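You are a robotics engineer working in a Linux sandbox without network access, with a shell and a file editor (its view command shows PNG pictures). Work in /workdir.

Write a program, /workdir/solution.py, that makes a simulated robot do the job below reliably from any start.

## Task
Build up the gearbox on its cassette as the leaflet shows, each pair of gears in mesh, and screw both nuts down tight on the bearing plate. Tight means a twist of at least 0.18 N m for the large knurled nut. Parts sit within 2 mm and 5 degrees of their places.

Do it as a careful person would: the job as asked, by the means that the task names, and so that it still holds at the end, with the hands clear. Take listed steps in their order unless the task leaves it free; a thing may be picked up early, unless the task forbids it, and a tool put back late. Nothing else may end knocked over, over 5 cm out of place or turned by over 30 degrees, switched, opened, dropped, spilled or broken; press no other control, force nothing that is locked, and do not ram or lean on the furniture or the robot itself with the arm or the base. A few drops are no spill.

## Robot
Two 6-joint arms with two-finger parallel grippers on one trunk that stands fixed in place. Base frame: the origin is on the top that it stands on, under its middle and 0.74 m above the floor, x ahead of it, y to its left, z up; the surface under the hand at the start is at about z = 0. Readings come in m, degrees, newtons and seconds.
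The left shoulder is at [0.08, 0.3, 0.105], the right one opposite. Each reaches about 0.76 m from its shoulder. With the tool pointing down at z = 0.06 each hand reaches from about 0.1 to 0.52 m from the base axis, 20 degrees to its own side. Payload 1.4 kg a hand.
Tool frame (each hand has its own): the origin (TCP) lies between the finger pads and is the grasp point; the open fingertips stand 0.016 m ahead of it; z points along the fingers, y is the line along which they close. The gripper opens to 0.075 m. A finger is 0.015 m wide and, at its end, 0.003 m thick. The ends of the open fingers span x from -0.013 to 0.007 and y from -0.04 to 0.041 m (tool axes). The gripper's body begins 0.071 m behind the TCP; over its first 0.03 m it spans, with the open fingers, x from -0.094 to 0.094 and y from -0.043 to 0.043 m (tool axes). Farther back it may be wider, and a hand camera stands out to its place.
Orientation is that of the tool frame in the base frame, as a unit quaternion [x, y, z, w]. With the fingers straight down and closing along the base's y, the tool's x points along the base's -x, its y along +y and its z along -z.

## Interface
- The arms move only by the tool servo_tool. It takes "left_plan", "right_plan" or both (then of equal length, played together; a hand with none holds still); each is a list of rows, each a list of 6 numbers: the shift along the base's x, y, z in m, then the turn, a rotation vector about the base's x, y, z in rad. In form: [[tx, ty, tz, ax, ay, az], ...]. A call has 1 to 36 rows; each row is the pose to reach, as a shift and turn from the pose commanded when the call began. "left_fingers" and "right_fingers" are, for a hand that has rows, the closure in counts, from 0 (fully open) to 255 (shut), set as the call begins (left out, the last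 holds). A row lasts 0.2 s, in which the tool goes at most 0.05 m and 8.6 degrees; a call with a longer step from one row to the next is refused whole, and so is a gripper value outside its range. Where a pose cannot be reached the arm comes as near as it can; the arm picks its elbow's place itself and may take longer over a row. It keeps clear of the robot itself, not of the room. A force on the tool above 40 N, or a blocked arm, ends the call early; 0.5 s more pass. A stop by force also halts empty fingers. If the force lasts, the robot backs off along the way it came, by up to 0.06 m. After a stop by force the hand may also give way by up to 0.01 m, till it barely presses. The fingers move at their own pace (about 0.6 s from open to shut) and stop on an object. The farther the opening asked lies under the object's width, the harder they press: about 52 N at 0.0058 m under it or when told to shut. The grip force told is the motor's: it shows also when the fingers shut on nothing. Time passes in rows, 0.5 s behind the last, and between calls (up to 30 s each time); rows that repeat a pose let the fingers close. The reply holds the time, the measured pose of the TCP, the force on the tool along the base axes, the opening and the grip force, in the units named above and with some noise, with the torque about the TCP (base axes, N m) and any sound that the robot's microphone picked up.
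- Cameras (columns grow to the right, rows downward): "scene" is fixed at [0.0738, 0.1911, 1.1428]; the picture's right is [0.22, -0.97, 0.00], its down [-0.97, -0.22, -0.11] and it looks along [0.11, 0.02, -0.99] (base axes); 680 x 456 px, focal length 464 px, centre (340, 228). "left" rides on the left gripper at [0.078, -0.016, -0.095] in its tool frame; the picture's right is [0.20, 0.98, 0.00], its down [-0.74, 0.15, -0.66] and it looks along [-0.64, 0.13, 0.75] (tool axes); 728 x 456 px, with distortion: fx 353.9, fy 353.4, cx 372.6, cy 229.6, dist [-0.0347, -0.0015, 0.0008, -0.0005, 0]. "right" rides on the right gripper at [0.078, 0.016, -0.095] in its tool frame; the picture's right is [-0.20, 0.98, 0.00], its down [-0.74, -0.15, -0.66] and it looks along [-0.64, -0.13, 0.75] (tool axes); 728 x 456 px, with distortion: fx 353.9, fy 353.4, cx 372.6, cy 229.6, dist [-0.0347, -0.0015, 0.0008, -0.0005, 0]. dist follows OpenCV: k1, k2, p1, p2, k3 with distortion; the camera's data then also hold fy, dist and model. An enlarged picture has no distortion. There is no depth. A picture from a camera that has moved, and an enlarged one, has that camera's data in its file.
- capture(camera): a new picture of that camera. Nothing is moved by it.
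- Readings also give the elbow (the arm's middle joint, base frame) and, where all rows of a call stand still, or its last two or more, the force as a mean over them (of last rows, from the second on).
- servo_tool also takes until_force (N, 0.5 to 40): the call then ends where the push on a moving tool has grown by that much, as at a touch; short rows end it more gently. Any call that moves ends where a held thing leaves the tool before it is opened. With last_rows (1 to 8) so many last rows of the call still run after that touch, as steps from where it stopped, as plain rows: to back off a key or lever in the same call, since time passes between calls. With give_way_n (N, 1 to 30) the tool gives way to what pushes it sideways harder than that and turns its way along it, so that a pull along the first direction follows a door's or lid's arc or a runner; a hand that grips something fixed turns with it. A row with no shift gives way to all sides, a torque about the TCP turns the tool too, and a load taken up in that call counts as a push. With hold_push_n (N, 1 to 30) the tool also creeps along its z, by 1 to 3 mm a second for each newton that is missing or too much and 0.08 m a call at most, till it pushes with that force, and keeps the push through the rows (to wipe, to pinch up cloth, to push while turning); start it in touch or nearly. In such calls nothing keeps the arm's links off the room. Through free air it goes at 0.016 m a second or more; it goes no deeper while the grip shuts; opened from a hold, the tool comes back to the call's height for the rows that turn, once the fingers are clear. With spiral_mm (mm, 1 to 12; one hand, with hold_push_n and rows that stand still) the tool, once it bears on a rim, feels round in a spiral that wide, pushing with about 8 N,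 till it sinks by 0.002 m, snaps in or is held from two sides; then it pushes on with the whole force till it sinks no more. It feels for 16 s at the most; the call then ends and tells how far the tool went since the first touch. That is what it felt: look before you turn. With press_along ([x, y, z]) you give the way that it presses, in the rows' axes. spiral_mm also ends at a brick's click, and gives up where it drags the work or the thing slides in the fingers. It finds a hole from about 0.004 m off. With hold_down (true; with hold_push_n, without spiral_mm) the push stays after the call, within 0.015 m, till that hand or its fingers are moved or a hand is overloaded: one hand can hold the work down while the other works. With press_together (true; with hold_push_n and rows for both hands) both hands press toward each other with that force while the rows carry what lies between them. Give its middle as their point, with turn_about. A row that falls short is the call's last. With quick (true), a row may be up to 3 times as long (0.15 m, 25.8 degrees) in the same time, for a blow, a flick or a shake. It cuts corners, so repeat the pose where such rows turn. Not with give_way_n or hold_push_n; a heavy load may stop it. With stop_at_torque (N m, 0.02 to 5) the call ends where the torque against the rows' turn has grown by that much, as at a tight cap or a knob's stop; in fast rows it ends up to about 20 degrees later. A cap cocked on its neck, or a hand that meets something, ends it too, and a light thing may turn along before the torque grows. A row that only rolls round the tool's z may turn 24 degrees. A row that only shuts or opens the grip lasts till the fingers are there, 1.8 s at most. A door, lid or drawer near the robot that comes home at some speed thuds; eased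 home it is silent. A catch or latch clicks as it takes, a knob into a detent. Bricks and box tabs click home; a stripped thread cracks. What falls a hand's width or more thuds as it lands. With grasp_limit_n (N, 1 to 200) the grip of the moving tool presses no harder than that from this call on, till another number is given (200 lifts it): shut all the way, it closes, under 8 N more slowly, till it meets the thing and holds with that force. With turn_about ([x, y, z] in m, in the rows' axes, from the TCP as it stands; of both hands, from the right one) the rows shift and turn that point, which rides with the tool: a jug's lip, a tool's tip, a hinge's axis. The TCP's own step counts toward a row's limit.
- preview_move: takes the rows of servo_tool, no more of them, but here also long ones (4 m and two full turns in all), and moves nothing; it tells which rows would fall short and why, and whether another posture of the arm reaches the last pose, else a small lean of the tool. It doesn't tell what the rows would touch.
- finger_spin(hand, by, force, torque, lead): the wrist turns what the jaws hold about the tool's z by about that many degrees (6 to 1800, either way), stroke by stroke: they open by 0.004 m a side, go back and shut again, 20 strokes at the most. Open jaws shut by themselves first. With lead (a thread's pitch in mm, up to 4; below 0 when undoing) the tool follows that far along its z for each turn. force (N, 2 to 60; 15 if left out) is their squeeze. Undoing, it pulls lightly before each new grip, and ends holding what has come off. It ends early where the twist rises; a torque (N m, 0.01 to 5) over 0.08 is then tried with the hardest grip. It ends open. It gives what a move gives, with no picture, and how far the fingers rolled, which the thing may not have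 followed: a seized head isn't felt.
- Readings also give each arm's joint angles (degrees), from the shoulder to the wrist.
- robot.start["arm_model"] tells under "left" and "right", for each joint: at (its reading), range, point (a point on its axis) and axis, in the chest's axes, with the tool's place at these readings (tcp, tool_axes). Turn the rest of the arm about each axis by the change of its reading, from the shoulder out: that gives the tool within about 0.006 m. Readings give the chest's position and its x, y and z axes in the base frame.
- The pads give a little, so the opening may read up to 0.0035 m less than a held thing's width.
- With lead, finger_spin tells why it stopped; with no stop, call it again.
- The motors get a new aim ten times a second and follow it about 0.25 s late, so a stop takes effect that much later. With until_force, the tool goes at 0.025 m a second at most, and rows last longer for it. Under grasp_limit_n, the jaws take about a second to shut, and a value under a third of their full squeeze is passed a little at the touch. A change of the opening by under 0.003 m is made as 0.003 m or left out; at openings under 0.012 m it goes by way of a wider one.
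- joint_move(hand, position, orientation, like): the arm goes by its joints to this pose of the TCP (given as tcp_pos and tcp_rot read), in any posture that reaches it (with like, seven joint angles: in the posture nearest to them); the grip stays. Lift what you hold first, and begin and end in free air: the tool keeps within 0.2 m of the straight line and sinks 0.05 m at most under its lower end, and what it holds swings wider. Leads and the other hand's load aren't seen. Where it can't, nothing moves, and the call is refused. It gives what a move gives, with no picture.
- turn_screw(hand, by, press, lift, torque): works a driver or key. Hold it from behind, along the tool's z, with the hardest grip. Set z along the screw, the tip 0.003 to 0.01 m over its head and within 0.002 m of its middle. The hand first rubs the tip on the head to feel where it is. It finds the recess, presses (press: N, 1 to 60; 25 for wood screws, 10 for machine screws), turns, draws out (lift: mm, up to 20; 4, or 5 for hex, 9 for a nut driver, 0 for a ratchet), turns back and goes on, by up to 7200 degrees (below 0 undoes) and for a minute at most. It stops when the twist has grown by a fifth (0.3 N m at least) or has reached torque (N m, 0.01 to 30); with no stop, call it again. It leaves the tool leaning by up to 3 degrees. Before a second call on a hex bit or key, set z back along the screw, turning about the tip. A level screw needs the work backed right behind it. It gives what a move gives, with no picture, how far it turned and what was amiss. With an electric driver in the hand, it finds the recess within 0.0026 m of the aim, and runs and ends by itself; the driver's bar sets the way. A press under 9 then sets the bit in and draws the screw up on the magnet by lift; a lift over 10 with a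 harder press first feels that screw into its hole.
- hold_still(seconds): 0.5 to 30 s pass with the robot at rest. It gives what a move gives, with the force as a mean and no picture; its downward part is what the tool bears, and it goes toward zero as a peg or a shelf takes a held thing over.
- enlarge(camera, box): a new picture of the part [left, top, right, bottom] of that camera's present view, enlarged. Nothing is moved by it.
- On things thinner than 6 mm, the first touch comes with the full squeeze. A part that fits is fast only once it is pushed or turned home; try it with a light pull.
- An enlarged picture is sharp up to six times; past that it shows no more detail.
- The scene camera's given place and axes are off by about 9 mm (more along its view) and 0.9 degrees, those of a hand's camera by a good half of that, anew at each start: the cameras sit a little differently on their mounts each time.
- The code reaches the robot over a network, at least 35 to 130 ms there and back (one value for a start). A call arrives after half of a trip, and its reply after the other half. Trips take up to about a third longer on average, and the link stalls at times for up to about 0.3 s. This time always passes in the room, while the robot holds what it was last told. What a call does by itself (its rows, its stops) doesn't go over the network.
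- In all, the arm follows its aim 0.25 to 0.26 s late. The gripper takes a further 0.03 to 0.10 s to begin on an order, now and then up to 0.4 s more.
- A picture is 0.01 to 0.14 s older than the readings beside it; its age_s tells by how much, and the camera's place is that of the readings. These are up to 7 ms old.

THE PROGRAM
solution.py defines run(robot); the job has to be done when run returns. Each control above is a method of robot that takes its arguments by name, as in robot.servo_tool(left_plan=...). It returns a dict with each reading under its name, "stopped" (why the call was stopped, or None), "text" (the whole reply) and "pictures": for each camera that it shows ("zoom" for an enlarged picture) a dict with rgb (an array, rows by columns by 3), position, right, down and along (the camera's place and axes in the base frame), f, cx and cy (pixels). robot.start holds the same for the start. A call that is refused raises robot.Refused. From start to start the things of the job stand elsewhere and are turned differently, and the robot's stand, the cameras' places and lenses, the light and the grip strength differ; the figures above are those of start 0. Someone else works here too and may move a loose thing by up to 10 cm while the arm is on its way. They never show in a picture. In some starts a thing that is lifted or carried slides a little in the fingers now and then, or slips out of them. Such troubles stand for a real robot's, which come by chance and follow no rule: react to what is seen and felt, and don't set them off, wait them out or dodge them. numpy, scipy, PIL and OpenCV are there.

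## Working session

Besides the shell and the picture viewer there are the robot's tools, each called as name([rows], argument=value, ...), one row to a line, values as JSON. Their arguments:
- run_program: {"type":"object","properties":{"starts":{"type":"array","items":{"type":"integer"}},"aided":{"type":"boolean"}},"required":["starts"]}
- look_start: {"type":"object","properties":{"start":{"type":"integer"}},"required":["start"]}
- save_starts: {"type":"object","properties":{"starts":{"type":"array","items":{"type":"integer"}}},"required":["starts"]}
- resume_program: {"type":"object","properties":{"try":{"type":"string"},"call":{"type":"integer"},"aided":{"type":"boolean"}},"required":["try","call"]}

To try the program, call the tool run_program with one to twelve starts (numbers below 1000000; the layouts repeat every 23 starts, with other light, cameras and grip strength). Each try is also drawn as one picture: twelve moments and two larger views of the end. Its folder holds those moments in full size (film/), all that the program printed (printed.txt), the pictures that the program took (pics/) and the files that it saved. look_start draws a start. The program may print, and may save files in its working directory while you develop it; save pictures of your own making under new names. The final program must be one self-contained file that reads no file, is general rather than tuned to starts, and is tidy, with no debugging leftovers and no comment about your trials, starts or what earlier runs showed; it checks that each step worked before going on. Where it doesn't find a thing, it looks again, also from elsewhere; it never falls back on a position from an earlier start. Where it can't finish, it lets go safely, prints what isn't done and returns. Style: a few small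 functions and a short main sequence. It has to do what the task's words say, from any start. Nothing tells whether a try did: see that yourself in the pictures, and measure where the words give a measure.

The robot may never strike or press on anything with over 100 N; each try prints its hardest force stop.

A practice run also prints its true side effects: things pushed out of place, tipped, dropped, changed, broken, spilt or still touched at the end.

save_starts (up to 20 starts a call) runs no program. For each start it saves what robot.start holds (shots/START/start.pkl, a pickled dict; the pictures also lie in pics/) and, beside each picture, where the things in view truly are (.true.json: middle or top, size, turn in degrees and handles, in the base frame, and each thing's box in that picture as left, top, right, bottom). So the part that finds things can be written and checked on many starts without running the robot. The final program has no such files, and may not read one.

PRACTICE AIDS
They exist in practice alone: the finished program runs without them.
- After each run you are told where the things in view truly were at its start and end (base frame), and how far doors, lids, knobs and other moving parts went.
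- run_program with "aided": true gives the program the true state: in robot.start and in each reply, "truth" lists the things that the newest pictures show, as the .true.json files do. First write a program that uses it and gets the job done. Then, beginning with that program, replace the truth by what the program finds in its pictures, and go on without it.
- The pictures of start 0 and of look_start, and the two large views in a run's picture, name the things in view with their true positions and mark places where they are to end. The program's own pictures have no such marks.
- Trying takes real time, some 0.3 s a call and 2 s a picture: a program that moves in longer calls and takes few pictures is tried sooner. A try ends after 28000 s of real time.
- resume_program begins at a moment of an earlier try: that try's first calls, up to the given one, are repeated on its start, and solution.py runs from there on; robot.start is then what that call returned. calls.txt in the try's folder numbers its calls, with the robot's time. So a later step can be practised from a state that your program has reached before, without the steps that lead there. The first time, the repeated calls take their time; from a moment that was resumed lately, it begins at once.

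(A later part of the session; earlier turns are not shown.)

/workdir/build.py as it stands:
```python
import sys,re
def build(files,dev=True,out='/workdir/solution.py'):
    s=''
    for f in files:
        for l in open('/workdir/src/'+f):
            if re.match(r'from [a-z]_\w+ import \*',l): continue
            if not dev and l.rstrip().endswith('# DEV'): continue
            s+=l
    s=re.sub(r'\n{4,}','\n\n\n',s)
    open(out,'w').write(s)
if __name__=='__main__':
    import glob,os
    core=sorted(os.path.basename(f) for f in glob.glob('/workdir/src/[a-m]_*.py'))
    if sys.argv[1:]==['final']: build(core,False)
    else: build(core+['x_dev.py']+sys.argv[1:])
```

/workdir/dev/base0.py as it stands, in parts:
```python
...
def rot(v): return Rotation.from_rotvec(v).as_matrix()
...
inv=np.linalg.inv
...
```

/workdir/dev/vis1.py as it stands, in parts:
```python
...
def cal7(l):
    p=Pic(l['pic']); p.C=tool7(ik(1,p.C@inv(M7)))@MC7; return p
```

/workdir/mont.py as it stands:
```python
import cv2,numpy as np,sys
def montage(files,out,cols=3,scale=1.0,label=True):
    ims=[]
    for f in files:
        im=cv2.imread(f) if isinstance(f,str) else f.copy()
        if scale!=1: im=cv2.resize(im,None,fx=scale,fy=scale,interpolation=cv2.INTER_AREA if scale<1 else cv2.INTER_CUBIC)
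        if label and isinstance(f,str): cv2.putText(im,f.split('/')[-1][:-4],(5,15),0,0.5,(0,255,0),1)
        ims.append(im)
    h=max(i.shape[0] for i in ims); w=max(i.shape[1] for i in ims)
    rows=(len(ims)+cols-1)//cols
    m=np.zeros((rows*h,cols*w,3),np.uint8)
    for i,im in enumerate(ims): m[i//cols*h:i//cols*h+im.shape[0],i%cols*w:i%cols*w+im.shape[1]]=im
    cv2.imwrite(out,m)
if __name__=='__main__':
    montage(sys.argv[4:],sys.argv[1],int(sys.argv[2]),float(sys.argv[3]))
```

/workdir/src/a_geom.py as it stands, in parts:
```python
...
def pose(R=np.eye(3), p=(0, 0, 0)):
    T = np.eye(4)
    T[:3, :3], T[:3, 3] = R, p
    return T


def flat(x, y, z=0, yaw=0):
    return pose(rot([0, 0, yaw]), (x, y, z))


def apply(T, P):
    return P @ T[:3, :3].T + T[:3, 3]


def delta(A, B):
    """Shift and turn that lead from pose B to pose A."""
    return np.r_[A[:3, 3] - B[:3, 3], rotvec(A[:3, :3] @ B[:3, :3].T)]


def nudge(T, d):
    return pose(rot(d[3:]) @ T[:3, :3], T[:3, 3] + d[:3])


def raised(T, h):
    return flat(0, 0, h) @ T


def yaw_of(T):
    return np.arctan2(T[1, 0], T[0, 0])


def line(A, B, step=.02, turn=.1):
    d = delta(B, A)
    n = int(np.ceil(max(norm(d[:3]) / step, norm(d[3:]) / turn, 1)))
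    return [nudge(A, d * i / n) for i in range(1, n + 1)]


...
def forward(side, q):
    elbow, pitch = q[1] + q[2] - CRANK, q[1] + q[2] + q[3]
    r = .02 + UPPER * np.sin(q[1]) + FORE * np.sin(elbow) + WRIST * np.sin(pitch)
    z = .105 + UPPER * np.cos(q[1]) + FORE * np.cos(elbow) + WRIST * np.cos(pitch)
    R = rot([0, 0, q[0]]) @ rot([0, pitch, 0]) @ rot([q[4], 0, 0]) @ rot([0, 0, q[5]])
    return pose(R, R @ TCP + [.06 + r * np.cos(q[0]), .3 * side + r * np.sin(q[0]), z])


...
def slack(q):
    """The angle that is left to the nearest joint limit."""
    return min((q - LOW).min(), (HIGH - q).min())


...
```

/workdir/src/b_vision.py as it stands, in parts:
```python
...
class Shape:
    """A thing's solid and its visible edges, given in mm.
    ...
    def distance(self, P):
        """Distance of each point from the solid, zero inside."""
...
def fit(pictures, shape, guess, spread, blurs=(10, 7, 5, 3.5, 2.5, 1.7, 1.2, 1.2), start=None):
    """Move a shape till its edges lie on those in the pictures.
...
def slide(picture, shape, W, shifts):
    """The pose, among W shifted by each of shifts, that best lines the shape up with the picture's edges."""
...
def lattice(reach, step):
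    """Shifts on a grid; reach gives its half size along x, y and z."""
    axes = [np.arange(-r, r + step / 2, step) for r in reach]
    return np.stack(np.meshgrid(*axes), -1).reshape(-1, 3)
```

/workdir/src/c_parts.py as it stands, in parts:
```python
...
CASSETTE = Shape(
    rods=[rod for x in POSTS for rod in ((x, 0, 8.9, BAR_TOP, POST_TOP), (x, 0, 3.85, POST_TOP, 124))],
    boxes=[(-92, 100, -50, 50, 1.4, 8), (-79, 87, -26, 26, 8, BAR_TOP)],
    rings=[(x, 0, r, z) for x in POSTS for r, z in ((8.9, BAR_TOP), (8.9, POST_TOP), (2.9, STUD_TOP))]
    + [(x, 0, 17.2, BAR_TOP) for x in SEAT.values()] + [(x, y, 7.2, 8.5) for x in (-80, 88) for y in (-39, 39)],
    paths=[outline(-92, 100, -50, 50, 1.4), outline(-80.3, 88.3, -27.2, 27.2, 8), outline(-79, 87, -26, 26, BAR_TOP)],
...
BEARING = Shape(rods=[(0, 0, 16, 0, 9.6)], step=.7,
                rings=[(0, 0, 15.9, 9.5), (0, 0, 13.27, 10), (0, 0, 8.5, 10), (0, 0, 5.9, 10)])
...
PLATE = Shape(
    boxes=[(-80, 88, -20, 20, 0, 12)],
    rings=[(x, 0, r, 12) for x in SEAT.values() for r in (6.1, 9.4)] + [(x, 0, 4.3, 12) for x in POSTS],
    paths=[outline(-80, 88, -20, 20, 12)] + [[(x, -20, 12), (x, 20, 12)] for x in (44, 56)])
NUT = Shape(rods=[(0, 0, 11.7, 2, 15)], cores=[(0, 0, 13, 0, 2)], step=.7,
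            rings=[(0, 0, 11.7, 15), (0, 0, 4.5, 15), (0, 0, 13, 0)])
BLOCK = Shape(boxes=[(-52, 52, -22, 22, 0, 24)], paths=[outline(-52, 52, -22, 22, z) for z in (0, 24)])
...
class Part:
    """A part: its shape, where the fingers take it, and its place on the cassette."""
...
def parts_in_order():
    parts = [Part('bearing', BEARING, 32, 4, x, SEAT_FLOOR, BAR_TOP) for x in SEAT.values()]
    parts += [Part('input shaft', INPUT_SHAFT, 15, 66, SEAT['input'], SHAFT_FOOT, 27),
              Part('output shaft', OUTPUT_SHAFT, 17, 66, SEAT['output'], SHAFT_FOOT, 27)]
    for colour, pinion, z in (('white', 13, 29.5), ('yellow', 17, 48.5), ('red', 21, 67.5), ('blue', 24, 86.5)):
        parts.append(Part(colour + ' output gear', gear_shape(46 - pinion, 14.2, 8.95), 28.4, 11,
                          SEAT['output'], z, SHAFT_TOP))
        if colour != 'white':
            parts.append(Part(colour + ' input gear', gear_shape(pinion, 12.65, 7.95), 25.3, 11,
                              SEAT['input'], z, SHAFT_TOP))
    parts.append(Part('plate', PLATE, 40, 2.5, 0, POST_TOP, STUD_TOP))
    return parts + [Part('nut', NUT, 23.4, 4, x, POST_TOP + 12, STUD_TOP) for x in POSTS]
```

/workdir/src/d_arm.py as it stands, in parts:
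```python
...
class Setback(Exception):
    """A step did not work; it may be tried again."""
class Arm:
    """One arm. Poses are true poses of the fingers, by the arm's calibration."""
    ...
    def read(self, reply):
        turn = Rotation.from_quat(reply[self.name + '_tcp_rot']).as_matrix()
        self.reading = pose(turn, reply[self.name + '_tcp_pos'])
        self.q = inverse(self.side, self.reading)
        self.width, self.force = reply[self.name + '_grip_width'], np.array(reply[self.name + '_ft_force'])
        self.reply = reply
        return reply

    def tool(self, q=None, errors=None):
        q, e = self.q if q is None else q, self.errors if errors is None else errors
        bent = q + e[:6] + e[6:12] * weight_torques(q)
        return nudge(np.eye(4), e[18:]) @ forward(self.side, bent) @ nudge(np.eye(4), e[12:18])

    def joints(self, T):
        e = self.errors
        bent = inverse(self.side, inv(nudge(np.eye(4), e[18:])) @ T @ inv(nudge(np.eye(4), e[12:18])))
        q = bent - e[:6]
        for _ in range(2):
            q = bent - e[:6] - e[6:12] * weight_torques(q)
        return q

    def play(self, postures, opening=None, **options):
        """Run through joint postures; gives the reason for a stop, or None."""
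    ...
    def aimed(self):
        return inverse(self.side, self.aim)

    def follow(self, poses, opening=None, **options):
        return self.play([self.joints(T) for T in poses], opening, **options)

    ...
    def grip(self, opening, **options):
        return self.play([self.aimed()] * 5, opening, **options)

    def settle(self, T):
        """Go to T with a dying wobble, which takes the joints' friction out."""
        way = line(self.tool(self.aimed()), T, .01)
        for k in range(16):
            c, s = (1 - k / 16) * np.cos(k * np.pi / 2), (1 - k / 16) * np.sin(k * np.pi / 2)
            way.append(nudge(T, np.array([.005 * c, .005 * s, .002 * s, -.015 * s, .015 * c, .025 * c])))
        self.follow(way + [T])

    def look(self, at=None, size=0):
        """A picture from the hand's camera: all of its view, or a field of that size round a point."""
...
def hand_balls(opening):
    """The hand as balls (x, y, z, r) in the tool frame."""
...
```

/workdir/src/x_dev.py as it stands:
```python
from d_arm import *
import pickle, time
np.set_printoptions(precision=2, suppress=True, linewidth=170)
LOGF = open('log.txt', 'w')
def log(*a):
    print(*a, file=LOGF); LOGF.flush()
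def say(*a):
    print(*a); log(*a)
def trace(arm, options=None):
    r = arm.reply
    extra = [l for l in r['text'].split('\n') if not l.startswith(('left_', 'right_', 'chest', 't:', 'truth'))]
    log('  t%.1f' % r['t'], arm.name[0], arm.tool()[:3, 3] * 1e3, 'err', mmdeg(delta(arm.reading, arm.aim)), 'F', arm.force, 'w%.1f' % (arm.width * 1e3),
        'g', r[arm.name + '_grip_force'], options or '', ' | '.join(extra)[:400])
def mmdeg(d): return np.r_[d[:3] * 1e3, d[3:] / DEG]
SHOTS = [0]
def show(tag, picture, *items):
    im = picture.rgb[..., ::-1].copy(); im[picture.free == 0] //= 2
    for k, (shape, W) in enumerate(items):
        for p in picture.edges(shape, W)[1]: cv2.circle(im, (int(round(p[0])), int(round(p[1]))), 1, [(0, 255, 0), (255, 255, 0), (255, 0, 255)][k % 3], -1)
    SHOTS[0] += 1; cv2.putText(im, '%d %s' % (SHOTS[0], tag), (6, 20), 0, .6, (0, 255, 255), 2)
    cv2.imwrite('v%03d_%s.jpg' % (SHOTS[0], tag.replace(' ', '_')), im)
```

```bash
cd /workdir/src; cat > e_plan.py <<'E'
from d_arm import *


# ---------------------------------------------------------------- planning

LEANS = np.array([0, 10, -10, 20, -20, 30, 40, 50]) * DEG
OPEN_BY, RELEASE_BY = .018, .006


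def clearance(poses, balls, things, table=True):
    """For each tool pose, the least distance between the balls and the things."""
    P = np.vstack([apply(T, balls[:, :3]) for T in poses])
    near = P[:, 2] if table else np.full(len(P), np.inf)
    for shape, W in things:
        near = np.minimum(near, shape.distance(apply(inv(W), P)))
    return (near.reshape(len(poses), -1) - balls[:, 3]).min(1)


def grasp(part, yaw, lean):
    """The tool's pose in the part's frame, with the fingertips at the part's grip height."""
    R = rot([0, 0, yaw]) @ rot([0, np.pi - lean, 0])
    pad = np.array([-.5, 0, 12]) * MM
    under = .004 * np.cos(lean) + .0055 * abs(np.sin(lean))
    return pose(R, [.004 * (part.shape is PLATE), 0, part.tip + under] - R @ pad)


def height(shape):
    return shape.hull()[:, 2].max()


def best_grasp(arm, part, W, lean, yaws, lift, opening, things):
    """The cheapest of the grasps on a part at W that the arm can come straight down to: (cost, yaw)."""
    fingers, best = hand_balls(opening), (np.inf, None)
    body = fingers[fingers[:, 2] < -.06]
    ranked = []
    for yaw in yaws:
        T = W @ grasp(part, yaw, lean)
        postures = [arm.joints(raised(T, h)) for h in (0, lift)]
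        room = min(map(slack, postures))
        if room > 2.5 * DEG:
            ranked.append((.3 * abs(postures[0][5]) + max(0, 1 - room / (12 * DEG)), yaw, T))
    for cost, yaw, T in sorted(ranked, key=lambda entry: entry[0]):
        if cost > best[0]:
            break
        poses = [raised(T, h) for h in np.linspace(0, lift, int(lift / .012) + 2)]
        tips = clearance(poses, fingers[:8], things, False).min()
        gap = min(clearance(poses, fingers[8:], things).min(), clearance(poses[:1], body, [(part.shape, W)]).min())
        if tips > -.001 and gap > .002:
            best = min(best, (cost + 3 * max(0, 1 - gap / .012) ** 2 + max(0, 1 - tips / .005), yaw))
    return best


def pick_lift(part):
    return max(.035, height(part.shape) - part.tip + .012)


def place_lift(part):
    return max(part.entry + .012, height(part.shape) - part.tip + .008)


def plan_carry(arm, part, goal, lift, things):
    """How the arm best takes a part to goal: (cost, lean, yaw at the pick, yaw at the goal)."""
    best = (np.inf, None, None, None)
    turns = [[0], [np.pi]] if part.shape is PLATE else [np.arange(0, 360, 8) * DEG]
    for lean in LEANS[:1] if part.shape is NUT and lift is None else LEANS:
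        for yaws in turns:
            cost = (lean / (25 * DEG)) ** 2
            if cost < best[0]:
                take, take_yaw = best_grasp(arm, part, part.pose, lean, yaws, pick_lift(part), part.width + OPEN_BY, things)
                if cost + take < best[0]:
                    put, put_yaw = best_grasp(arm, part, goal, lean, yaws, lift, part.width + RELEASE_BY, things)
                    best = min(best, (cost + take + put, lean, take_yaw, put_yaw), key=lambda entry: entry[0])
    return best


def joint_line(side, a, b):
    """Postures from a to b, near enough to each other for one row each."""
    probe = [forward(side, q) for q in np.linspace(a, b, 9)]
    steps = np.array([delta(B, A) for A, B in zip(probe, probe[1:])])
    rows = 8 * max(norm(steps[:, :3], axis=1).max() / .035, norm(steps[:, 3:], axis=1).max() / .13)
    return list(np.linspace(a, b, int(rows) + 2)[1:])


def route(arm, goal, things):
    """Postures that lead to the goal posture, with hand and load clear of the things."""
    balls = hand_balls(arm.width)
    if arm.load:
        hull = apply(arm.load[1], arm.load[0].shape.hull())
        balls = np.vstack([balls, np.c_[hull, np.full(len(hull), .001)]])
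    start, dice = arm.aimed(), np.random.default_rng(0)
    ends = [arm.tool(q) for q in (start, goal)]
    end_gaps = clearance(ends, balls, things)
    for attempt in range(200):
        reach = min(1, attempt / 30)
        stops = [start, goal]
        if attempt:
            ups = [q + reach * dice.uniform([-.15, -.7, -.5, -.5, -.2, -.3], [.15, 0, .3, .2, .2, .3]) for q in stops]
            stops = [start, *np.clip(ups, LOW + 2 * DEG, HIGH - 2 * DEG), goal]
        path = [q for a, b in zip(stops, stops[1:]) for q in joint_line(arm.side, a, b)]
        poses = [arm.tool(q) for q in path]
        halves = [arm.tool((a + b) / 2) for a, b in zip([start] + path, path)]
        spots = np.array([T[:3, 3] for T in poses + halves])
        wanted = .03 - .018 * attempt / 200
        for end, gap in zip(ends, end_gaps):
            wanted = np.minimum(wanted, .7 * gap + .15 * norm(spots - end[:3, 3], axis=1))
        if (clearance(poses + halves, balls, things) >= wanted).all():
            return path
    raise Setback('no free way for the %s arm' % arm.name)
E
cat > ../dev/p1.py <<'E'
import sys; sys.path[:0]=['../src','..']
from e_plan import *
import pickle,json,time
st=pickle.load(open('../shots/7/start.pkl','rb'))
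class R: start=st
a=Arm(R,'left'); x,a.mount=pickle.load(open('cal7.pkl','rb')); a.errors=x[:24]; K=flat(*x[24:26],0,x[26])
truth=json.load(open('../shots/7/pics/000_scene.true.json'))
if isinstance(truth,dict): truth=truth['things']
LEAF=Shape(boxes=[(-210,210,0,6,0,330)])
def setup(truth,off):
    parts=parts_in_order(); pool=list(truth); fixed=[]
    for p in parts:
        t=[t for t in pool if all(w in t['name'].split() for w in p.name.split()) and not(p.name=='bearing' and 'plate' in t['name'])][0]; pool.remove(t)
        p.pose=flat(t['centre'][0]+off[0],t['centre'][1]+off[1],t['foot_top_z'][0],t['yaw']*DEG)
        if p.name=='plate': p.pose=p.pose@flat(-.004,0)
    for t in pool:
        W=flat(t['centre'][0]+off[0],t['centre'][1]+off[1],0,t['yaw']*DEG)
        if t['name']=='shaft block': fixed.append((BLOCK,W))
        if t['name']=='gearbox leaflet': fixed.append((LEAF,W@pose(rot([-.62,0,0]),[0,-.0965,0])))
    return parts,fixed
if __name__=='__main__':
  parts,fixed=setup(truth,(-.0105,.004)); fixed.append((CASSETTE,K))
  for p in parts:
    t=time.time(); things=fixed+[(o.shape,o.pose) for o in parts if o is not p]; goal=K@p.place
    c,lean,y0,y1=plan_carry(a,p,goal,place_lift(p),things)
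    if lean is not None: print(p.name,round(c,2),lean/DEG,(a.joints(p.pose@grasp(p,y0,lean))/DEG).round(),(a.joints(goal@grasp(p,y1,lean))/DEG).round(),round(y1/DEG),round(time.time()-t,2))
    else: print(p.name,'none')
    p.pose=goal
E
cd ../dev; python3 p1.py
```

```text
bearing 4.49 40.0 [-56. -25. 154.   8.   4.   0.] [-49.  10. 116.  57. -37. -99.] 136 0.38
bearing 3.3 29.999999999999996 [-12. -63. 160.  51.   1.  -3.] [-36.  -2. 128.  24.  16.  25.] 24 0.39
input shaft 0.18 10.0 [ -6. -14. 126.  57.   1.  -3.] [-34.   6. 105.  57.   2.  -1.] 56 0.05
output shaft 0.17 10.0 [-8. 18. 90. 59.  2.  2.] [-40.  11.  98.  58.   2.   0.] 48 0.05
white output gear 2.33 -20.0 [-49.  14. 118.  66.   1.   3.] [-57.   1. 124.  44. -16. 113.] 280 0.31
yellow output gear 1.01 20.0 [-58.  46.  61.  50.   4.   3.] [-39.   4. 111.  46.  14.  32.] 16 0.1
yellow input gear 0.78 10.0 [-22.  23.  98.  48.   6.  25.] [-36.   6. 108.  58.  10.  53.] 0 0.22
red output gear 0.4 10.0 [-43.  50.  53.  65.   6.  19.] [-40.  11.  97.  59.   2.   0.] 48 0.1
red input gear 0.5 10.0 [23. 35. 79. 54.  1. -4.] [-34.   5. 104.  58.   3.   6.] 48 0.1
blue output gear 2.63 40.0 [-66.  54.  51.  31.   2.  -2.] [-40. -16. 127.  27.   3.  -0.] 48 0.07
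blue input gear 0.24 10.0 [ 46.   3. 122.  42.   2.   3.] [-34.   5. 100.  62.   2.  -1.] 56 0.07
plate 2.21 -20.0 [-53.  39.  81.  72.  16. -43.] [ -20.   -4.  114.   61.   21. -112.] 180 0.02
nut 0.46 10.0 [-30.  36.  80.  53.   7.  26.] [-26.   1. 100.  68.   2.  -2.] 64 0.08
nut 2.66 40.0 [-46.  47.  67.  23.   6.   3.] [-46.  -9. 115.  31.   5.   2.] 40 0.07
```

```bash
cd /workdir/dev; cat > p2.py <<'E'
from p1 import *
parts,fixed=setup(truth,(-.0105,.004))
for p in parts[:2]:
  for lean in(0,10,-10,-20,20):
    row=''
    for yaw in range(0,360,8):
        T=K@p.place@grasp(p,yaw*DEG,lean*DEG); b=hand_balls(.038)[8:]
        g=clearance([raised(T,h) for h in(0,.01,.02)],b,[(CASSETTE,K)]).min(); s=slack(a.joints(T))
        row+=('%3d'%min(99,max(-9,g*1e3)) if s>0.04 else '  .')
    print('%3d'%lean,row)
E
python3 p2.py; ls ../runs/007_start38/pics | head -30
```

```text
  0  -3 -4 -7 -9  0 10 13  8  4  0 -4 -7 -9 -9 -9 -9 -9 -9 -9 -9 -9 -9 -9  .  .  .  .  .  .  .  .  .  .  .  .  .  .  4  8 13 10  0 -9 -7 -4
 10   0  1  3  5  7  4  0 -5 -8 -9 -9 -8 -8 -6 -7 -9 -9 -9 -7 -9 -8 -9  .  .  .  .  .  .  .  .  .  .  .  .  .  .  .  . -5  0  4  7  5  3  1
-10  -9 -9 -9 -9  0 10 11 11 11 10  5  1 -3 -8 -9 -9 -9 -9 -9 -9 -9 -9 -9  .  .  .  .  .  .  .  .  .  .  .  .  . 10 11 11 11 10  0 -9 -9 -9
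-20  -9 -9 -9 -9  0  8  8  8  8  8  8  7  3 -1 -6 -9 -9 -9 -9 -9 -9 -9 -9 -9  .  .  .  .  .  .  .  .  .  .  .  .  8  8  8  8  8  0 -9 -9 -9
 20  -6 -5 -1 -3 -6 -8 -9 -9 -9 -9 -7 -4 -5 -8 -8 -7 -9 -8 -6 -8 -7  .  .  .  .  .  .  .  .  .  .  .  .  .  .  .  .  .  . -9 -8 -6 -3 -1 -5
  0  -9 -9 -9 -9 -9 -9 -9 -9 -4 -3 -1  0  0  3  7 12 13 10  0 -8 -9 -9  .  .  .  .  .  .  .  .  .  .  .  .  .  . -3 -4 -9 -9 -9 -9 -9 -9 -9
 10  -8 -9 -9 -9 -7 -9 -6 -6 -4 -2  0  0 -1 -2 -2  0  3  7  5  0  1  .  .  .  .  .  .  .  .  .  .  .  .  .  .  .  . -4 -6 -6 -9 -7 -9 -9 -9
-10  -9 -9 -9 -9 -9 -9 -9 -9 -5 -3  0  4  9 11 11 11 11 10  0 -9 -9 -9  .  .  .  .  .  .  .  .  .  .  .  .  .  . -3 -5 -9 -9 -9 -9 -9 -9 -9
-20  -9 -9 -9 -9 -9 -9 -9 -9 -5  0  5  8  8  8  8  8  8  8  0 -9 -9 -9 -9  .  .  .  .  .  .  .  .  .  .  .  .  5  0 -5 -9 -9 -9 -9 -9 -9 -9
 20  -8 -6 -3 -5 -7 -8 -6 -4  0  0  0  0  0 -2 -4 -7 -8 -6 -1  2  .  .  .  .  .  .  .  .  .  .  .  .  .  .  .  .  .  . -4 -6 -8 -7 -5 -3 -6
000_left.json
000_left.png
000_right.json
000_right.png
000_scene.json
000_scene.png
001_zoom.json
001_zoom.png
002_zoom.json
002_zoom.png
003_zoom.json
003_zoom.png
004_zoom.json
004_zoom.png
005_zoom.json
005_zoom.png
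007_zoom.json
007_zoom.png
```

```bash
cd /workdir/src; python3 - <<'E'
s=open('c_parts.py').read()
s=s.replace("Part('bearing', BEARING, 32, 4,","Part('bearing', BEARING, 32, 5.5,")
open('c_parts.py','w').write(s)
E
cat > t_common.py <<'E'
from e_plan import *
LEAF=Shape(boxes=[(-210,210,0,6,0,330)])
def setup(truth,off):
    parts=parts_in_order(); pool=list(truth); fixed=[]
    for p in parts:
        t=[t for t in pool if all(w in t['name'].split() for w in p.name.split()) and not(p.name=='bearing' and 'plate' in t['name'])][0]; pool.remove(t)
        p.pose=flat(t['centre'][0]+off[0],t['centre'][1]+off[1],t['foot_top_z'][0],t['yaw']*DEG)
        if p.name=='plate': p.pose=p.pose@flat(-.004,0)
    for t in pool:
        W=flat(t['centre'][0]+off[0],t['centre'][1]+off[1],0,t['yaw']*DEG)
        if t['name']=='shaft block': fixed.append((BLOCK,W))
        if t['name']=='gearbox leaflet': fixed.append((LEAF,W@pose(rot([-.62,0,0]),[0,-.0965,0])))
    return parts,fixed
def rise(a):
    T=a.tool(); ax=rot([0,0,a.q[0]])@[0,-1,0]
    A=nudge(T,np.r_[0,0,.025,ax*.1]); B=nudge(T,np.r_[0,0,.09,ax*.35])
    a.follow(line(T,A,.01)+line(A,B)); a.play(joint_line(a.side,a.aimed(),np.radians([0,-35,108,78,0,0])))
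def mid(part,W): return apply(W,np.array([0,0,height(part.shape)/2]))
def size(part): return np.ptp(part.shape.hull(),axis=0).max()+.03
def pick(a,p,lean,yaw,things):
    G=grasp(p,yaw,lean); lift=pick_lift(p)
    a.play(route(a,a.joints(raised(p.pose@G,lift)),things+[(p.shape,p.pose)]),p.width+OPEN_BY); a.play([a.aimed()]*2)
    pic=a.look(mid(p,p.pose),size(p)+.02)
    W=slide(pic,p.shape,p.pose,lattice((.012,.012,0),.001))
    W,H,sc=fit([pic],p.shape,W,[.005,.005,.0007,.003,.003,.1 if p.shape is PLATE else 1e-5]); show('pick '+p.name,pic,(p.shape,W))
    log('found',p.name,round(sc,2),mmdeg(delta(W,p.pose)))
    p.pose=flat(*W[:3,3],yaw_of(W)); T=p.pose@G
    a.go(raised(T,lift)); a.settle(T); log('at grasp',mmdeg(delta(a.tool(),T)))
    a.grip(0); H0=inv(a.tool())@p.pose; a.go(raised(T,lift)); a.load=(p,H0)
def inhand(a,p,H0,tag='hand'):
    T=a.tool(); pic=a.look(mid(p,T@H0),size(p)); R=T[:3,:3]; B=np.kron(np.eye(2),R)
    cov=B@np.diag(np.square([.002,.0007,.002,.015,.05,.02 if p.shape is PLATE else 1e-3]))@B.T
    W,H,sc=fit([pic],p.shape,T@H0,cov); show(tag+' '+p.name,pic,(p.shape,W))
    log('in hand',round(sc,2),mmdeg(delta(inv(T)@W,H0))); return inv(T)@W
def local(a,K,others):
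    pic=a.look(); pic.screens=others+([(a.load[0].shape,a.tool()@a.load[1])] if a.load else [])
    W,H,sc=fit([pic],CASSETTE,K,[.002,.002,.002,.004,.004,.004],(5,3.5,2.5,1.7,1.2,1.2)); show('cassette',pic,(CASSETTE,W)); log('cassette',round(sc,2),mmdeg(delta(W,K)))
    return W
def begin(robot):
    import json
    a=Arm(robot,'left'); x,a.mount=pickle.load(open('/workdir/dev/cal7.pkl','rb')); a.errors=x[:24]; K=flat(*x[24:26],0,x[26])
    truth=json.load(open('/workdir/shots/7/pics/000_scene.true.json'))
    if isinstance(truth,dict): truth=truth['things']
    parts,fixed=setup(truth,(-.0105,.004)); fixed.append((CASSETTE,K))
    return a,K,parts,fixed
E
cat > t_1.py <<'E'
def run(robot):
    a,K,parts,fixed=begin(robot); rise(a); done=[]
    for p in parts[:7]:
        log('=====',p.name)
        things=fixed+[(o.shape,o.pose) for o in parts if o is not p]; lift=place_lift(p)
        c,lean,y0,y1=plan_carry(a,p,K@p.place,lift,things); log('plan',c,lean/DEG,y0/DEG,y1/DEG)
        pick(a,p,lean,y0,things)
        H=inhand(a,p,a.load[1]@flat(0,0,0,y0-y1)); a.load=(p,H)
        a.play(route(a,a.joints(raised(K@p.place@inv(H),p.entry+.012)),things)); a.play([a.aimed()]*2)
        H=inhand(a,p,H); a.load=(p,H); K2=local(a,K,done)
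        T=K2@p.place@inv(H); a.settle(raised(T,p.entry+.003)); log('above',mmdeg(delta(a.tool(),T)))
        why=a.go(raised(T,-.004),step=.003,until_force=12); log('down',why,mmdeg(delta(a.tool(),T)))
        if delta(a.tool(),T)[2]>.002:
            a.play([a.aimed()]*5,hold_push_n=10,spiral_mm=4,press_along=[0,0,-1]); log('spiral',mmdeg(delta(a.tool(),T)))
        inhand(a,p,H,'down')
        a.grip(p.width+RELEASE_BY); a.load=None; a.go(raised(T,lift)); a.play([a.aimed()]*2)
        p.pose=K@p.place; pic=a.look(mid(p,p.pose),size(p)); pic.screens=done+[(CASSETTE,K2)]
        W,_,sc=fit([pic],p.shape,K2@p.place,[.002,.002,.004,.02,.02,1e-5]); show('placed',pic,(p.shape,W)); log('placed',round(sc,2),mmdeg(delta(W,K2@p.place)))
        done.append((p.shape,p.pose))
E
cd ..; python3 build.py t_common.py t_1.py; python3 -c "import solution" ; rm -f log.txt
```

```text
(no output)
```

run_program(starts=[7], aided=true)

```text
start 7: the program ran to its end; ended at 288 s after 139 calls; force stops 0; side effects: none; picture: runs/013_start7/film.png
truly, at the start (base frame, m): ball bearing middle [0.213, 0.077, 0.005], turned -178.0 degrees; ball bearing middle [0.187, 0.273, 0.005], turned -10.0 degrees; input shaft middle [0.269, 0.276, 0.054], turned -60.0 degrees; output shaft middle [0.419, 0.247, 0.059], turned -123.0 degrees; white banded output gear middle [0.193, 0.166, 0.01], turned 27.0 degrees; yellow banded output gear middle [0.335, -0.134, 0.01], turned -174.0 degrees; yellow banded input gear middle [0.406, 0.164, 0.01], turned 168.0 degrees; red banded output gear middle [0.421, -0.025, 0.01], turned -127.0 degrees; red banded input gear middle [0.456, 0.461, 0.01], turned 146.0 degrees; blue banded output gear middle [0.321, -0.266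, 0.01], turned 167.0 degrees; blue banded input gear middle [0.254, 0.491, 0.01], turned 2.0 degrees; bearing plate middle [0.214, -0.015, 0.006], turned 171.0 degrees; large knurled nut middle [0.436, 0.091, 0.008], turned -129.0 degrees; large knurled nut middle [0.469, -0.136, 0.008], turned 156.0 degrees; shaft block middle [0.434, 0.27, 0.012], turned -123.0 degrees; gearbox leaflet middle [0.631, 0.108, 0.133], turned -90.0 degrees
truly, at the end (base frame, m): ball bearing middle [0.312, 0.131, 0.023], turned -164.0 degrees; input shaft middle [0.235, 0.143, 0.012], turned 163.0 degrees; output shaft middle [0.414, 0.067, 0.01], turned -13.0 degrees; white banded output gear middle [0.391, -0.04, 0.014], turned -122.0 degrees; yellow banded output gear middle [0.308, 0.091, 0.035], turned 178.0 degrees; yellow banded input gear middle [0.313, 0.147, 0.037], turned 127.0 degrees; red banded output gear middle [0.424, -0.029, 0.01], turned -130.0 degrees; red banded input gear middle [0.456, 0.461, 0.01], turned 146.0 degrees; blue banded output gear middle [0.321, -0.266, 0.01], turned 167.0 degrees; blue banded input gear middle [0.254, 0.491, 0.01], turned 2.0 degrees; bearing plate middle [0.214, -0.015, 0.006], turned 171.0 degrees; large knurled nut middle [0.446, 0.088, 0.008], turned -132.0 degrees; large knurled nut middle [0.469, -0.136, 0.008], turned 156.0 degrees; shaft block middle [0.432, 0.27, 0.012], turned -124.0 degrees; gearbox leaflet middle [0.631, 0.108, 0.133], turned -90.0 degrees; blue relay middle [0.294, 0.558, 0.022], turned -90.0 degrees
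```

```bash
cd /workdir/runs/013_start7; head -75 log.txt | cut -c1-330; python3 ../../mont.py ../../view/a.png 4 .62 $(ls v*.jpg | head -24)
```

```text
  t2.0 l [384.27 300.79 203.09] err [-1.68  0.32 -6.02 -0.25  1.42 -0.1 ] F [3.3 0.1 1.3] w74.9 g 0.0  left joints allow a turn about the tool's z of: [120.0, -120.0]
  t3.8 l [210.87 304.77 216.28] err [ 1.27 -1.    1.4  -0.19  0.15 -0.17] F [1.4 1.7 2.7] w74.9 g 0.0  left joints allow a turn about the tool's z of: [140.0, -140.0]
===== bearing
plan 1.048853470223984 0.0 119.99999999999999 48.0
  t8.2 l [204.4   78.93  59.68] err [ 2.38 -2.58  3.5  -1.29 -0.29  0.6 ] F [ 0.9  0.4 -0.3] w49.9 g 0.0 {'left_fingers': 84} left joints allow a turn about the tool's z of: [120.0, -120.0]
  t9.1 l [204.4   78.93  59.58] err [ 2.38 -2.58  3.4  -1.29 -0.29  0.6 ] F [1.3 0.4 0.4] w49.9 g 0.0  left joints allow a turn about the tool's z of: [120.0, -120.0]
found bearing 0.74 [ 0.51 -0.39  0.03  0.   -0.    0.  ]
  t10.0 l [204.41  78.93  59.28] err [ 1.85 -2.19  3.07 -1.29 -0.28  0.6 ] F [ 0.5 -0.1  0.7] w49.9 g 0.2  left joints allow a turn about the tool's z of: [120.0, -120.0]
  t14.8 l [202.54  81.23  20.78] err [-0.22  0.21 -0.76 -0.    0.22 -0.04] F [-0.2  0.7  0.4] w49.9 g 0.1  left joints allow a turn about the tool's z of: [120.0, -120.0]
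at grasp [-0.21  0.2  -0.75 -0.    0.23 -0.03]
  t16.5 l [202.44  81.24  20.99] err [-0.32  0.21 -0.56 -0.01  0.22 -0.19] F [-0.9  0.5  0. ] w30.7 g 53.9 {'left_fingers': 255} left joints allow a turn about the tool's z of: [120.0, -120.0]
  t17.7 l [201.17  82.77  50.93] err [-1.75  1.81 -5.83  0.84  0.75 -0.21] F [-0.9  0.5 -1.9] w30.7 g 53.5  left joints allow a turn about the tool's z of: [120.0, -120.0]
in hand 0.63 [-0.53 -0.18 -1.06  0.22  0.23 -0.  ]
  t21.2 l [304.75 134.44  57.95] err [ 3.82 -1.79  3.92 -1.23 -0.75  0.8 ] F [-1.2  1.4  0.7] w30.7 g 54.3  left joints allow a turn about the tool's z of: [110.0, -130.0]
  t22.2 l [304.65 134.34  57.85] err [ 3.72 -1.89  3.82 -1.23 -0.75  0.8 ] F [-0.6  1.  -0.2] w30.7 g 54.1  left joints allow a turn about the tool's z of: [110.0, -130.0]
in hand 0.62 [-0.07 -0.04  0.05  0.24 -0.06  0.  ]
cassette 0.75 [-0.74 -0.21 -0.47  0.24 -0.   -0.24]
  t26.5 l [300.24 136.14  43.48] err [-0.28  0.3  -1.64  0.13  0.24 -0.04] F [-0.6  0.2 -0.4] w30.7 g 54.0  left joints allow a turn about the tool's z of: [110.0, -130.0]
above [-0.24  0.29  6.92  0.13  0.24 -0.03]
  t28.1 l [300.58 135.78  39.46] err [ 0.21 -0.08  6.95 -0.   -0.1  -0.03] F [1.7 0.8 5.1] w30.7 g 54.4 {'until_force': 12} left joints allow a turn about the tool's z of: [110.0, -130.0]
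down None [ 0.1  -0.08  2.89  0.01 -0.09 -0.03]
  t45.1 l [301.01 136.91  38.53] err [ 0.81  1.02  6.25 -1.22 -0.75 -0.06] F [-1.2  1.   7.1] w30.7 g 54.0 {'hold_push_n': 10, 'spiral_mm': 4, 'press_along': [0, 0, -1]} left joints allow a turn about the tool's z of: [110.0, -130.0] | the left tool went since the first touch: [-0.0001, 0.0004, -0.0001]
spiral [ 0.54  1.05  1.96 -1.22 -0.7  -0.05]
in hand 0.64 [-0.    0.02  0.07 -0.14  0.09  0.  ]
  t47.4 l [300.51 136.71  39.6 ] err [ 0.31  0.82  7.35 -1.33 -0.71 -0.17] F [0.3 0.5 0.8] w38.7 g 0.0 {'left_fingers': 125} left joints allow a turn about the tool's z of: [110.0, -130.0]
  t48.3 l [300.99 137.63  43.86] err [  0.5    1.77 -10.2   -0.73   0.21  -0.08] F [-1.8  1.1 -0.6] w38.7 g 0.2  left joints allow a turn about the tool's z of: [110.0, -130.0]
  t49.3 l [301.   137.24  43.75] err [  0.5    1.37 -10.3   -0.73   0.21  -0.19] F [-2.3  1.1  0. ] w38.7 g 0.0  left joints allow a turn about the tool's z of: [110.0, -130.0]
placed 0.64 [0.6  1.12 1.39 0.24 0.17 0.  ]
===== bearing
plan 1.486779058533676 0.0 320.0 119.99999999999999
  t55.6 l [184.63 278.06  61.48] err [ 8.94  0.57  5.71 -0.76 -4.37 -2.22] F [-0.1  0.   0.8] w50.6 g 0.1 {'left_fingers': 84} left hand out of reach, approached as far as the arm can: row 25 (row 25: the arm would meet the robot's body; short by 0.013 m and 4.0 degrees) | left joints allow a turn about the tool's z of: [70.0, 0
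  t56.5 l [184.53 278.06  61.48] err [ 8.84  0.57  5.71 -0.76 -4.37 -2.22] F [ 0.2 -1.2  0.5] w50.6 g 0.0  left joints allow a turn about the tool's z of: [70.0, 0.0]
found bearing 0.75 [ 0.14  0.06  0.38 -0.   -0.02 -0.  ]
  t57.4 l [184.91 278.24  61.19] err [ 9.09  0.7   5.03 -0.76 -4.36 -2.11] F [ 0.  -0.8  0.2] w50.6 g 0.0  left joints allow a turn about the tool's z of: [70.0, 0.0]
  t58.2 l [184.73 278.63  59.72] err [ 9.65  1.05 38.85 -0.74 -4.33 -2.12] F [ 1.1 -0.4  0.7] w50.6 g 0.0  left hand out of reach, approached as far as the arm can: row 1 (row 1: the arm would meet the robot's body; short by 0.007 m and 0.0 degrees) | left joints allow a turn about the tool's z of: [70.0, 0.0]
at grasp [ 8.41  1.18 37.84 -0.74 -4.09 -2.16]
  t60.1 l [183.86 278.61  58.37] err [ 8.75  1.05 37.45 -0.8  -3.92 -1.97] F [ 1.9  0.3 -0.1] w0.0 g 41.7 {'left_fingers': 255} left joints allow a turn about the tool's z of: [80.0, 0.0]
  t61.3 l [181.98 278.95  87.98] err [ 6.39  1.5  31.73 -0.54 -3.33 -1.98] F [ 0.8  1.1 -1.8] w0.0 g 41.8  left joints allow a turn about the tool's z of: [90.0, -170.0]
in hand 0.05 [ 0.2  -0.17 -0.12 -0.04 -0.17  0.  ]
  t66.7 l [307.76  99.76 129.55] err [ 5.32  3.03 36.65  3.47 -1.19 -1.11] F [-2.9  3.7 -2.6] w0.0 g 41.7  left joints allow a turn about the tool's z of: [190.0, -50.0]
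  t67.7 l [308.15  99.47 129.71] err [ 5.72  2.73 36.85  3.39 -1.33 -1.  ] F [-0.9  2.  -0.4] w0.0 g 41.6  left joints allow a turn about the tool's z of: [190.0, -50.0]
in hand 0.03 [ 0.58  0.23  0.16  0.01 -0.09 -0.  ]
cassette 0.78 [-0.61 -0.23 -0.07  0.05  0.02 -0.18]
  t72.1 l [310.15  97.69 117.75] err [ 7.63  1.08 33.8   3.71 -1.34 -1.65] F [ 0.2 -0.4 -0.4] w0.0 g 41.5  left joints allow a turn about the tool's z of: [190.0, -50.0]
above [ 7.61  0.85 42.79  3.71 -1.28 -1.78]
  t73.6 l [310.88  97.1  107.41] err [ 8.44  0.45 36.06  3.62 -1.49 -1.77] F [ 1.8 -0.8  1.9] w0.0 g 41.7 {'until_force': 12} left joints allow a turn about the tool's z of: [190.0, -50.0]
down None [ 8.35  0.25 32.45  3.63 -1.41 -1.9 ]
  t95.2 l [312.72  97.64  37.99] err [  9.84   0.55 -33.34   2.19  -2.34  -2.15] F [-0.4 -0.3  6.2] w0.0 g 41.9 {'hold_push_n': 10, 'spiral_mm': 4, 'press_along': [0, 0, -1]} left joints allow a turn about the tool's z of: [190.0, -50.0] | the left tool went since the first touch: [0.0, 0.0003, 0.0]
spiral [ 10.19   0.79 -36.98   2.16  -2.25  -2.26]
in hand 0.06 [-0.18 -0.15  0.1   0.01  0.4   0.  ]
  t97.5 l [311.67  96.84  40.87] err [  8.84  -0.25 -30.34   1.58  -2.26  -2.63] F [0.  0.5 1.1] w38.1 g 0.4 {'left_fingers': 125} left joints allow a turn about the tool's z of: [190.0, -50.0]
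  t98.4 l [309.96  99.75  47.55] err [  6.96   2.62 -45.52   2.74  -1.23  -2.02] F [-2.8  1.2 -1.9] w38.1 g 0.2  left joints allow a turn about the tool's z of: [190.0, -50.0]
  t99.4 l [310.07  99.56  47.44] err [  7.06   2.42 -45.62   2.77  -1.34  -2.14] F [-1.8  1.5 -0.7] w38.1 g 0.1  left joints allow a turn about the tool's z of: [190.0, -50.0]
placed 0.25 [-2.06 -1.12  2.29  1.32 -0.34 -0.  ]
===== input shaft
plan 0.17914984925222105 10.0 56.0 56.0
  t103.0 l [267.78 283.19  92.51] err [ 11.83   2.9  -43.06   1.75  -4.2   -0.68] F [-1.3  0.1 -0.4] w33.0 g 0.0 {'left_fingers': 142} left joints allow a turn about the tool's z of: [130.0, -120.0]
  t103.9 l [267.68 283.1   92.5 ] err [ 11.73   2.8  -43.06   1.75  -4.2   -0.68] F [-0.6  0.5 -0.6] w33.0 g 0.1  left joints allow a turn about the tool's z of: [130.0, -120.0]
found input shaft 0.72 [-0.87 -0.02 -0.37  0.09  0.01  0.  ]
  t104.8 l [267.58 283.1   92.5 ] err [ 12.51   2.83 -42.7    1.75  -4.2   -0.68] F [0.4 0.5 0.1] w33.0 g 0.1  left joints allow a turn about the tool's z of: [130.0, -120.0]
  t110.0 l [275.03 282.76  46.92] err [ 19.83   2.48 -34.75   2.09  -6.09  -1.08] F [-0.4 -0.3  8.5] w33.0 g 0.2  left joints allow a turn about the tool's z of: [130.0, -120.0]
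at grasp [ 19.97   2.6  -35.34   2.08  -6.04  -1.18]
  t111.8 l [275.52 284.24  46.39] err [ 20.33   3.98 -35.35   2.54  -6.11  -1.03] F [ 1.1 -1.1  7.6] w10.6 g 54.0 {'left_fingers': 255} left joints allow a turn about the tool's z of: [130.0, -120.0]
  t113.3 l [262.29 285.31  83.75] err [  7.01   5.03 -52.     2.67  -2.16  -1.21] F [-1.4  1.2 -2.9] w10.2 g 54.0  left joints allow a turn about the tool's z of: [130.0, -120.0]
in hand 0.17 [-0.27  0.03 -0.23 -0.    0.32  0.  ]
  t116.7 l [338.29 121.21  69.44] err [ 18.78  -9.48 -14.55  -2.95  -8.91  -2.03] F [-5.6  0.4 13.3] w10.2 g 53.8  left joints allow a turn about the tool's z of: [120.0, -120.0]
  t117.6 l [338.39 121.21  69.34] err [ 18.88  -9.48 -14.65  -2.95  -8.91  -2.03] F [-3.8 -0.1 13.5] w10.2 g 53.6  left joints allow a turn about the tool's z of: [120.0, -120.0]
in hand 0.17 [-0.12  0.05  0.05  0.03  0.27 -0.  ]
cassette 0.65 [-0.27  1.87 -2.22  0.26  0.15  0.24]
  t122.2 l [339.12 121.86  68.79] err [ 20.28 -10.56  -3.85  -3.83  -8.96  -1.56] F [-5.8  1.1 21.1] w10.2 g 53.9  left joints allow a turn about the tool's z of: [120.0, -120.0]
above [ 20.09 -10.33  16.33  -3.8   -8.79  -1.73]
  t123.2 l [343.54 120.81  56.22] err [0. 0. 0. 0. 0. 0.] F [0.5 0.  1. ] w10.2 g 54.0 {'until_force': 12} left joints allow a turn about the tool's z of: [120.0, -120.0] | stopped in row 2 (left hand): the force on the tool changed by as much as was asked; the commanded pose now lies on the row's line, as far along as the tool 
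down stopped in row 2 (left hand): the force on the tool changed by as much as was asked; the commanded pose now lies on the row's line, as far along as the tool got [ 24.51 -11.39   3.76  -3.18  -8.99  -1.4 ]
  t140.4 l [342.37 119.21  56.33] err [-1.3  -1.7   0.7  -1.32 -3.57 -0.3 ] F [ 0.7 -1.2  7.6] w10.2 g 53.8 {'hold_push_n': 10, 'spiral_mm': 4, 'press_along': [0, 0, -1]} left joints allow a turn about the tool's z of: [120.0, -120.0] | the left tool went since the first touch: [0.0003, -0.0004, 0.001]
spiral [ 23.33 -12.99   3.87  -4.46 -12.58  -1.78]
```

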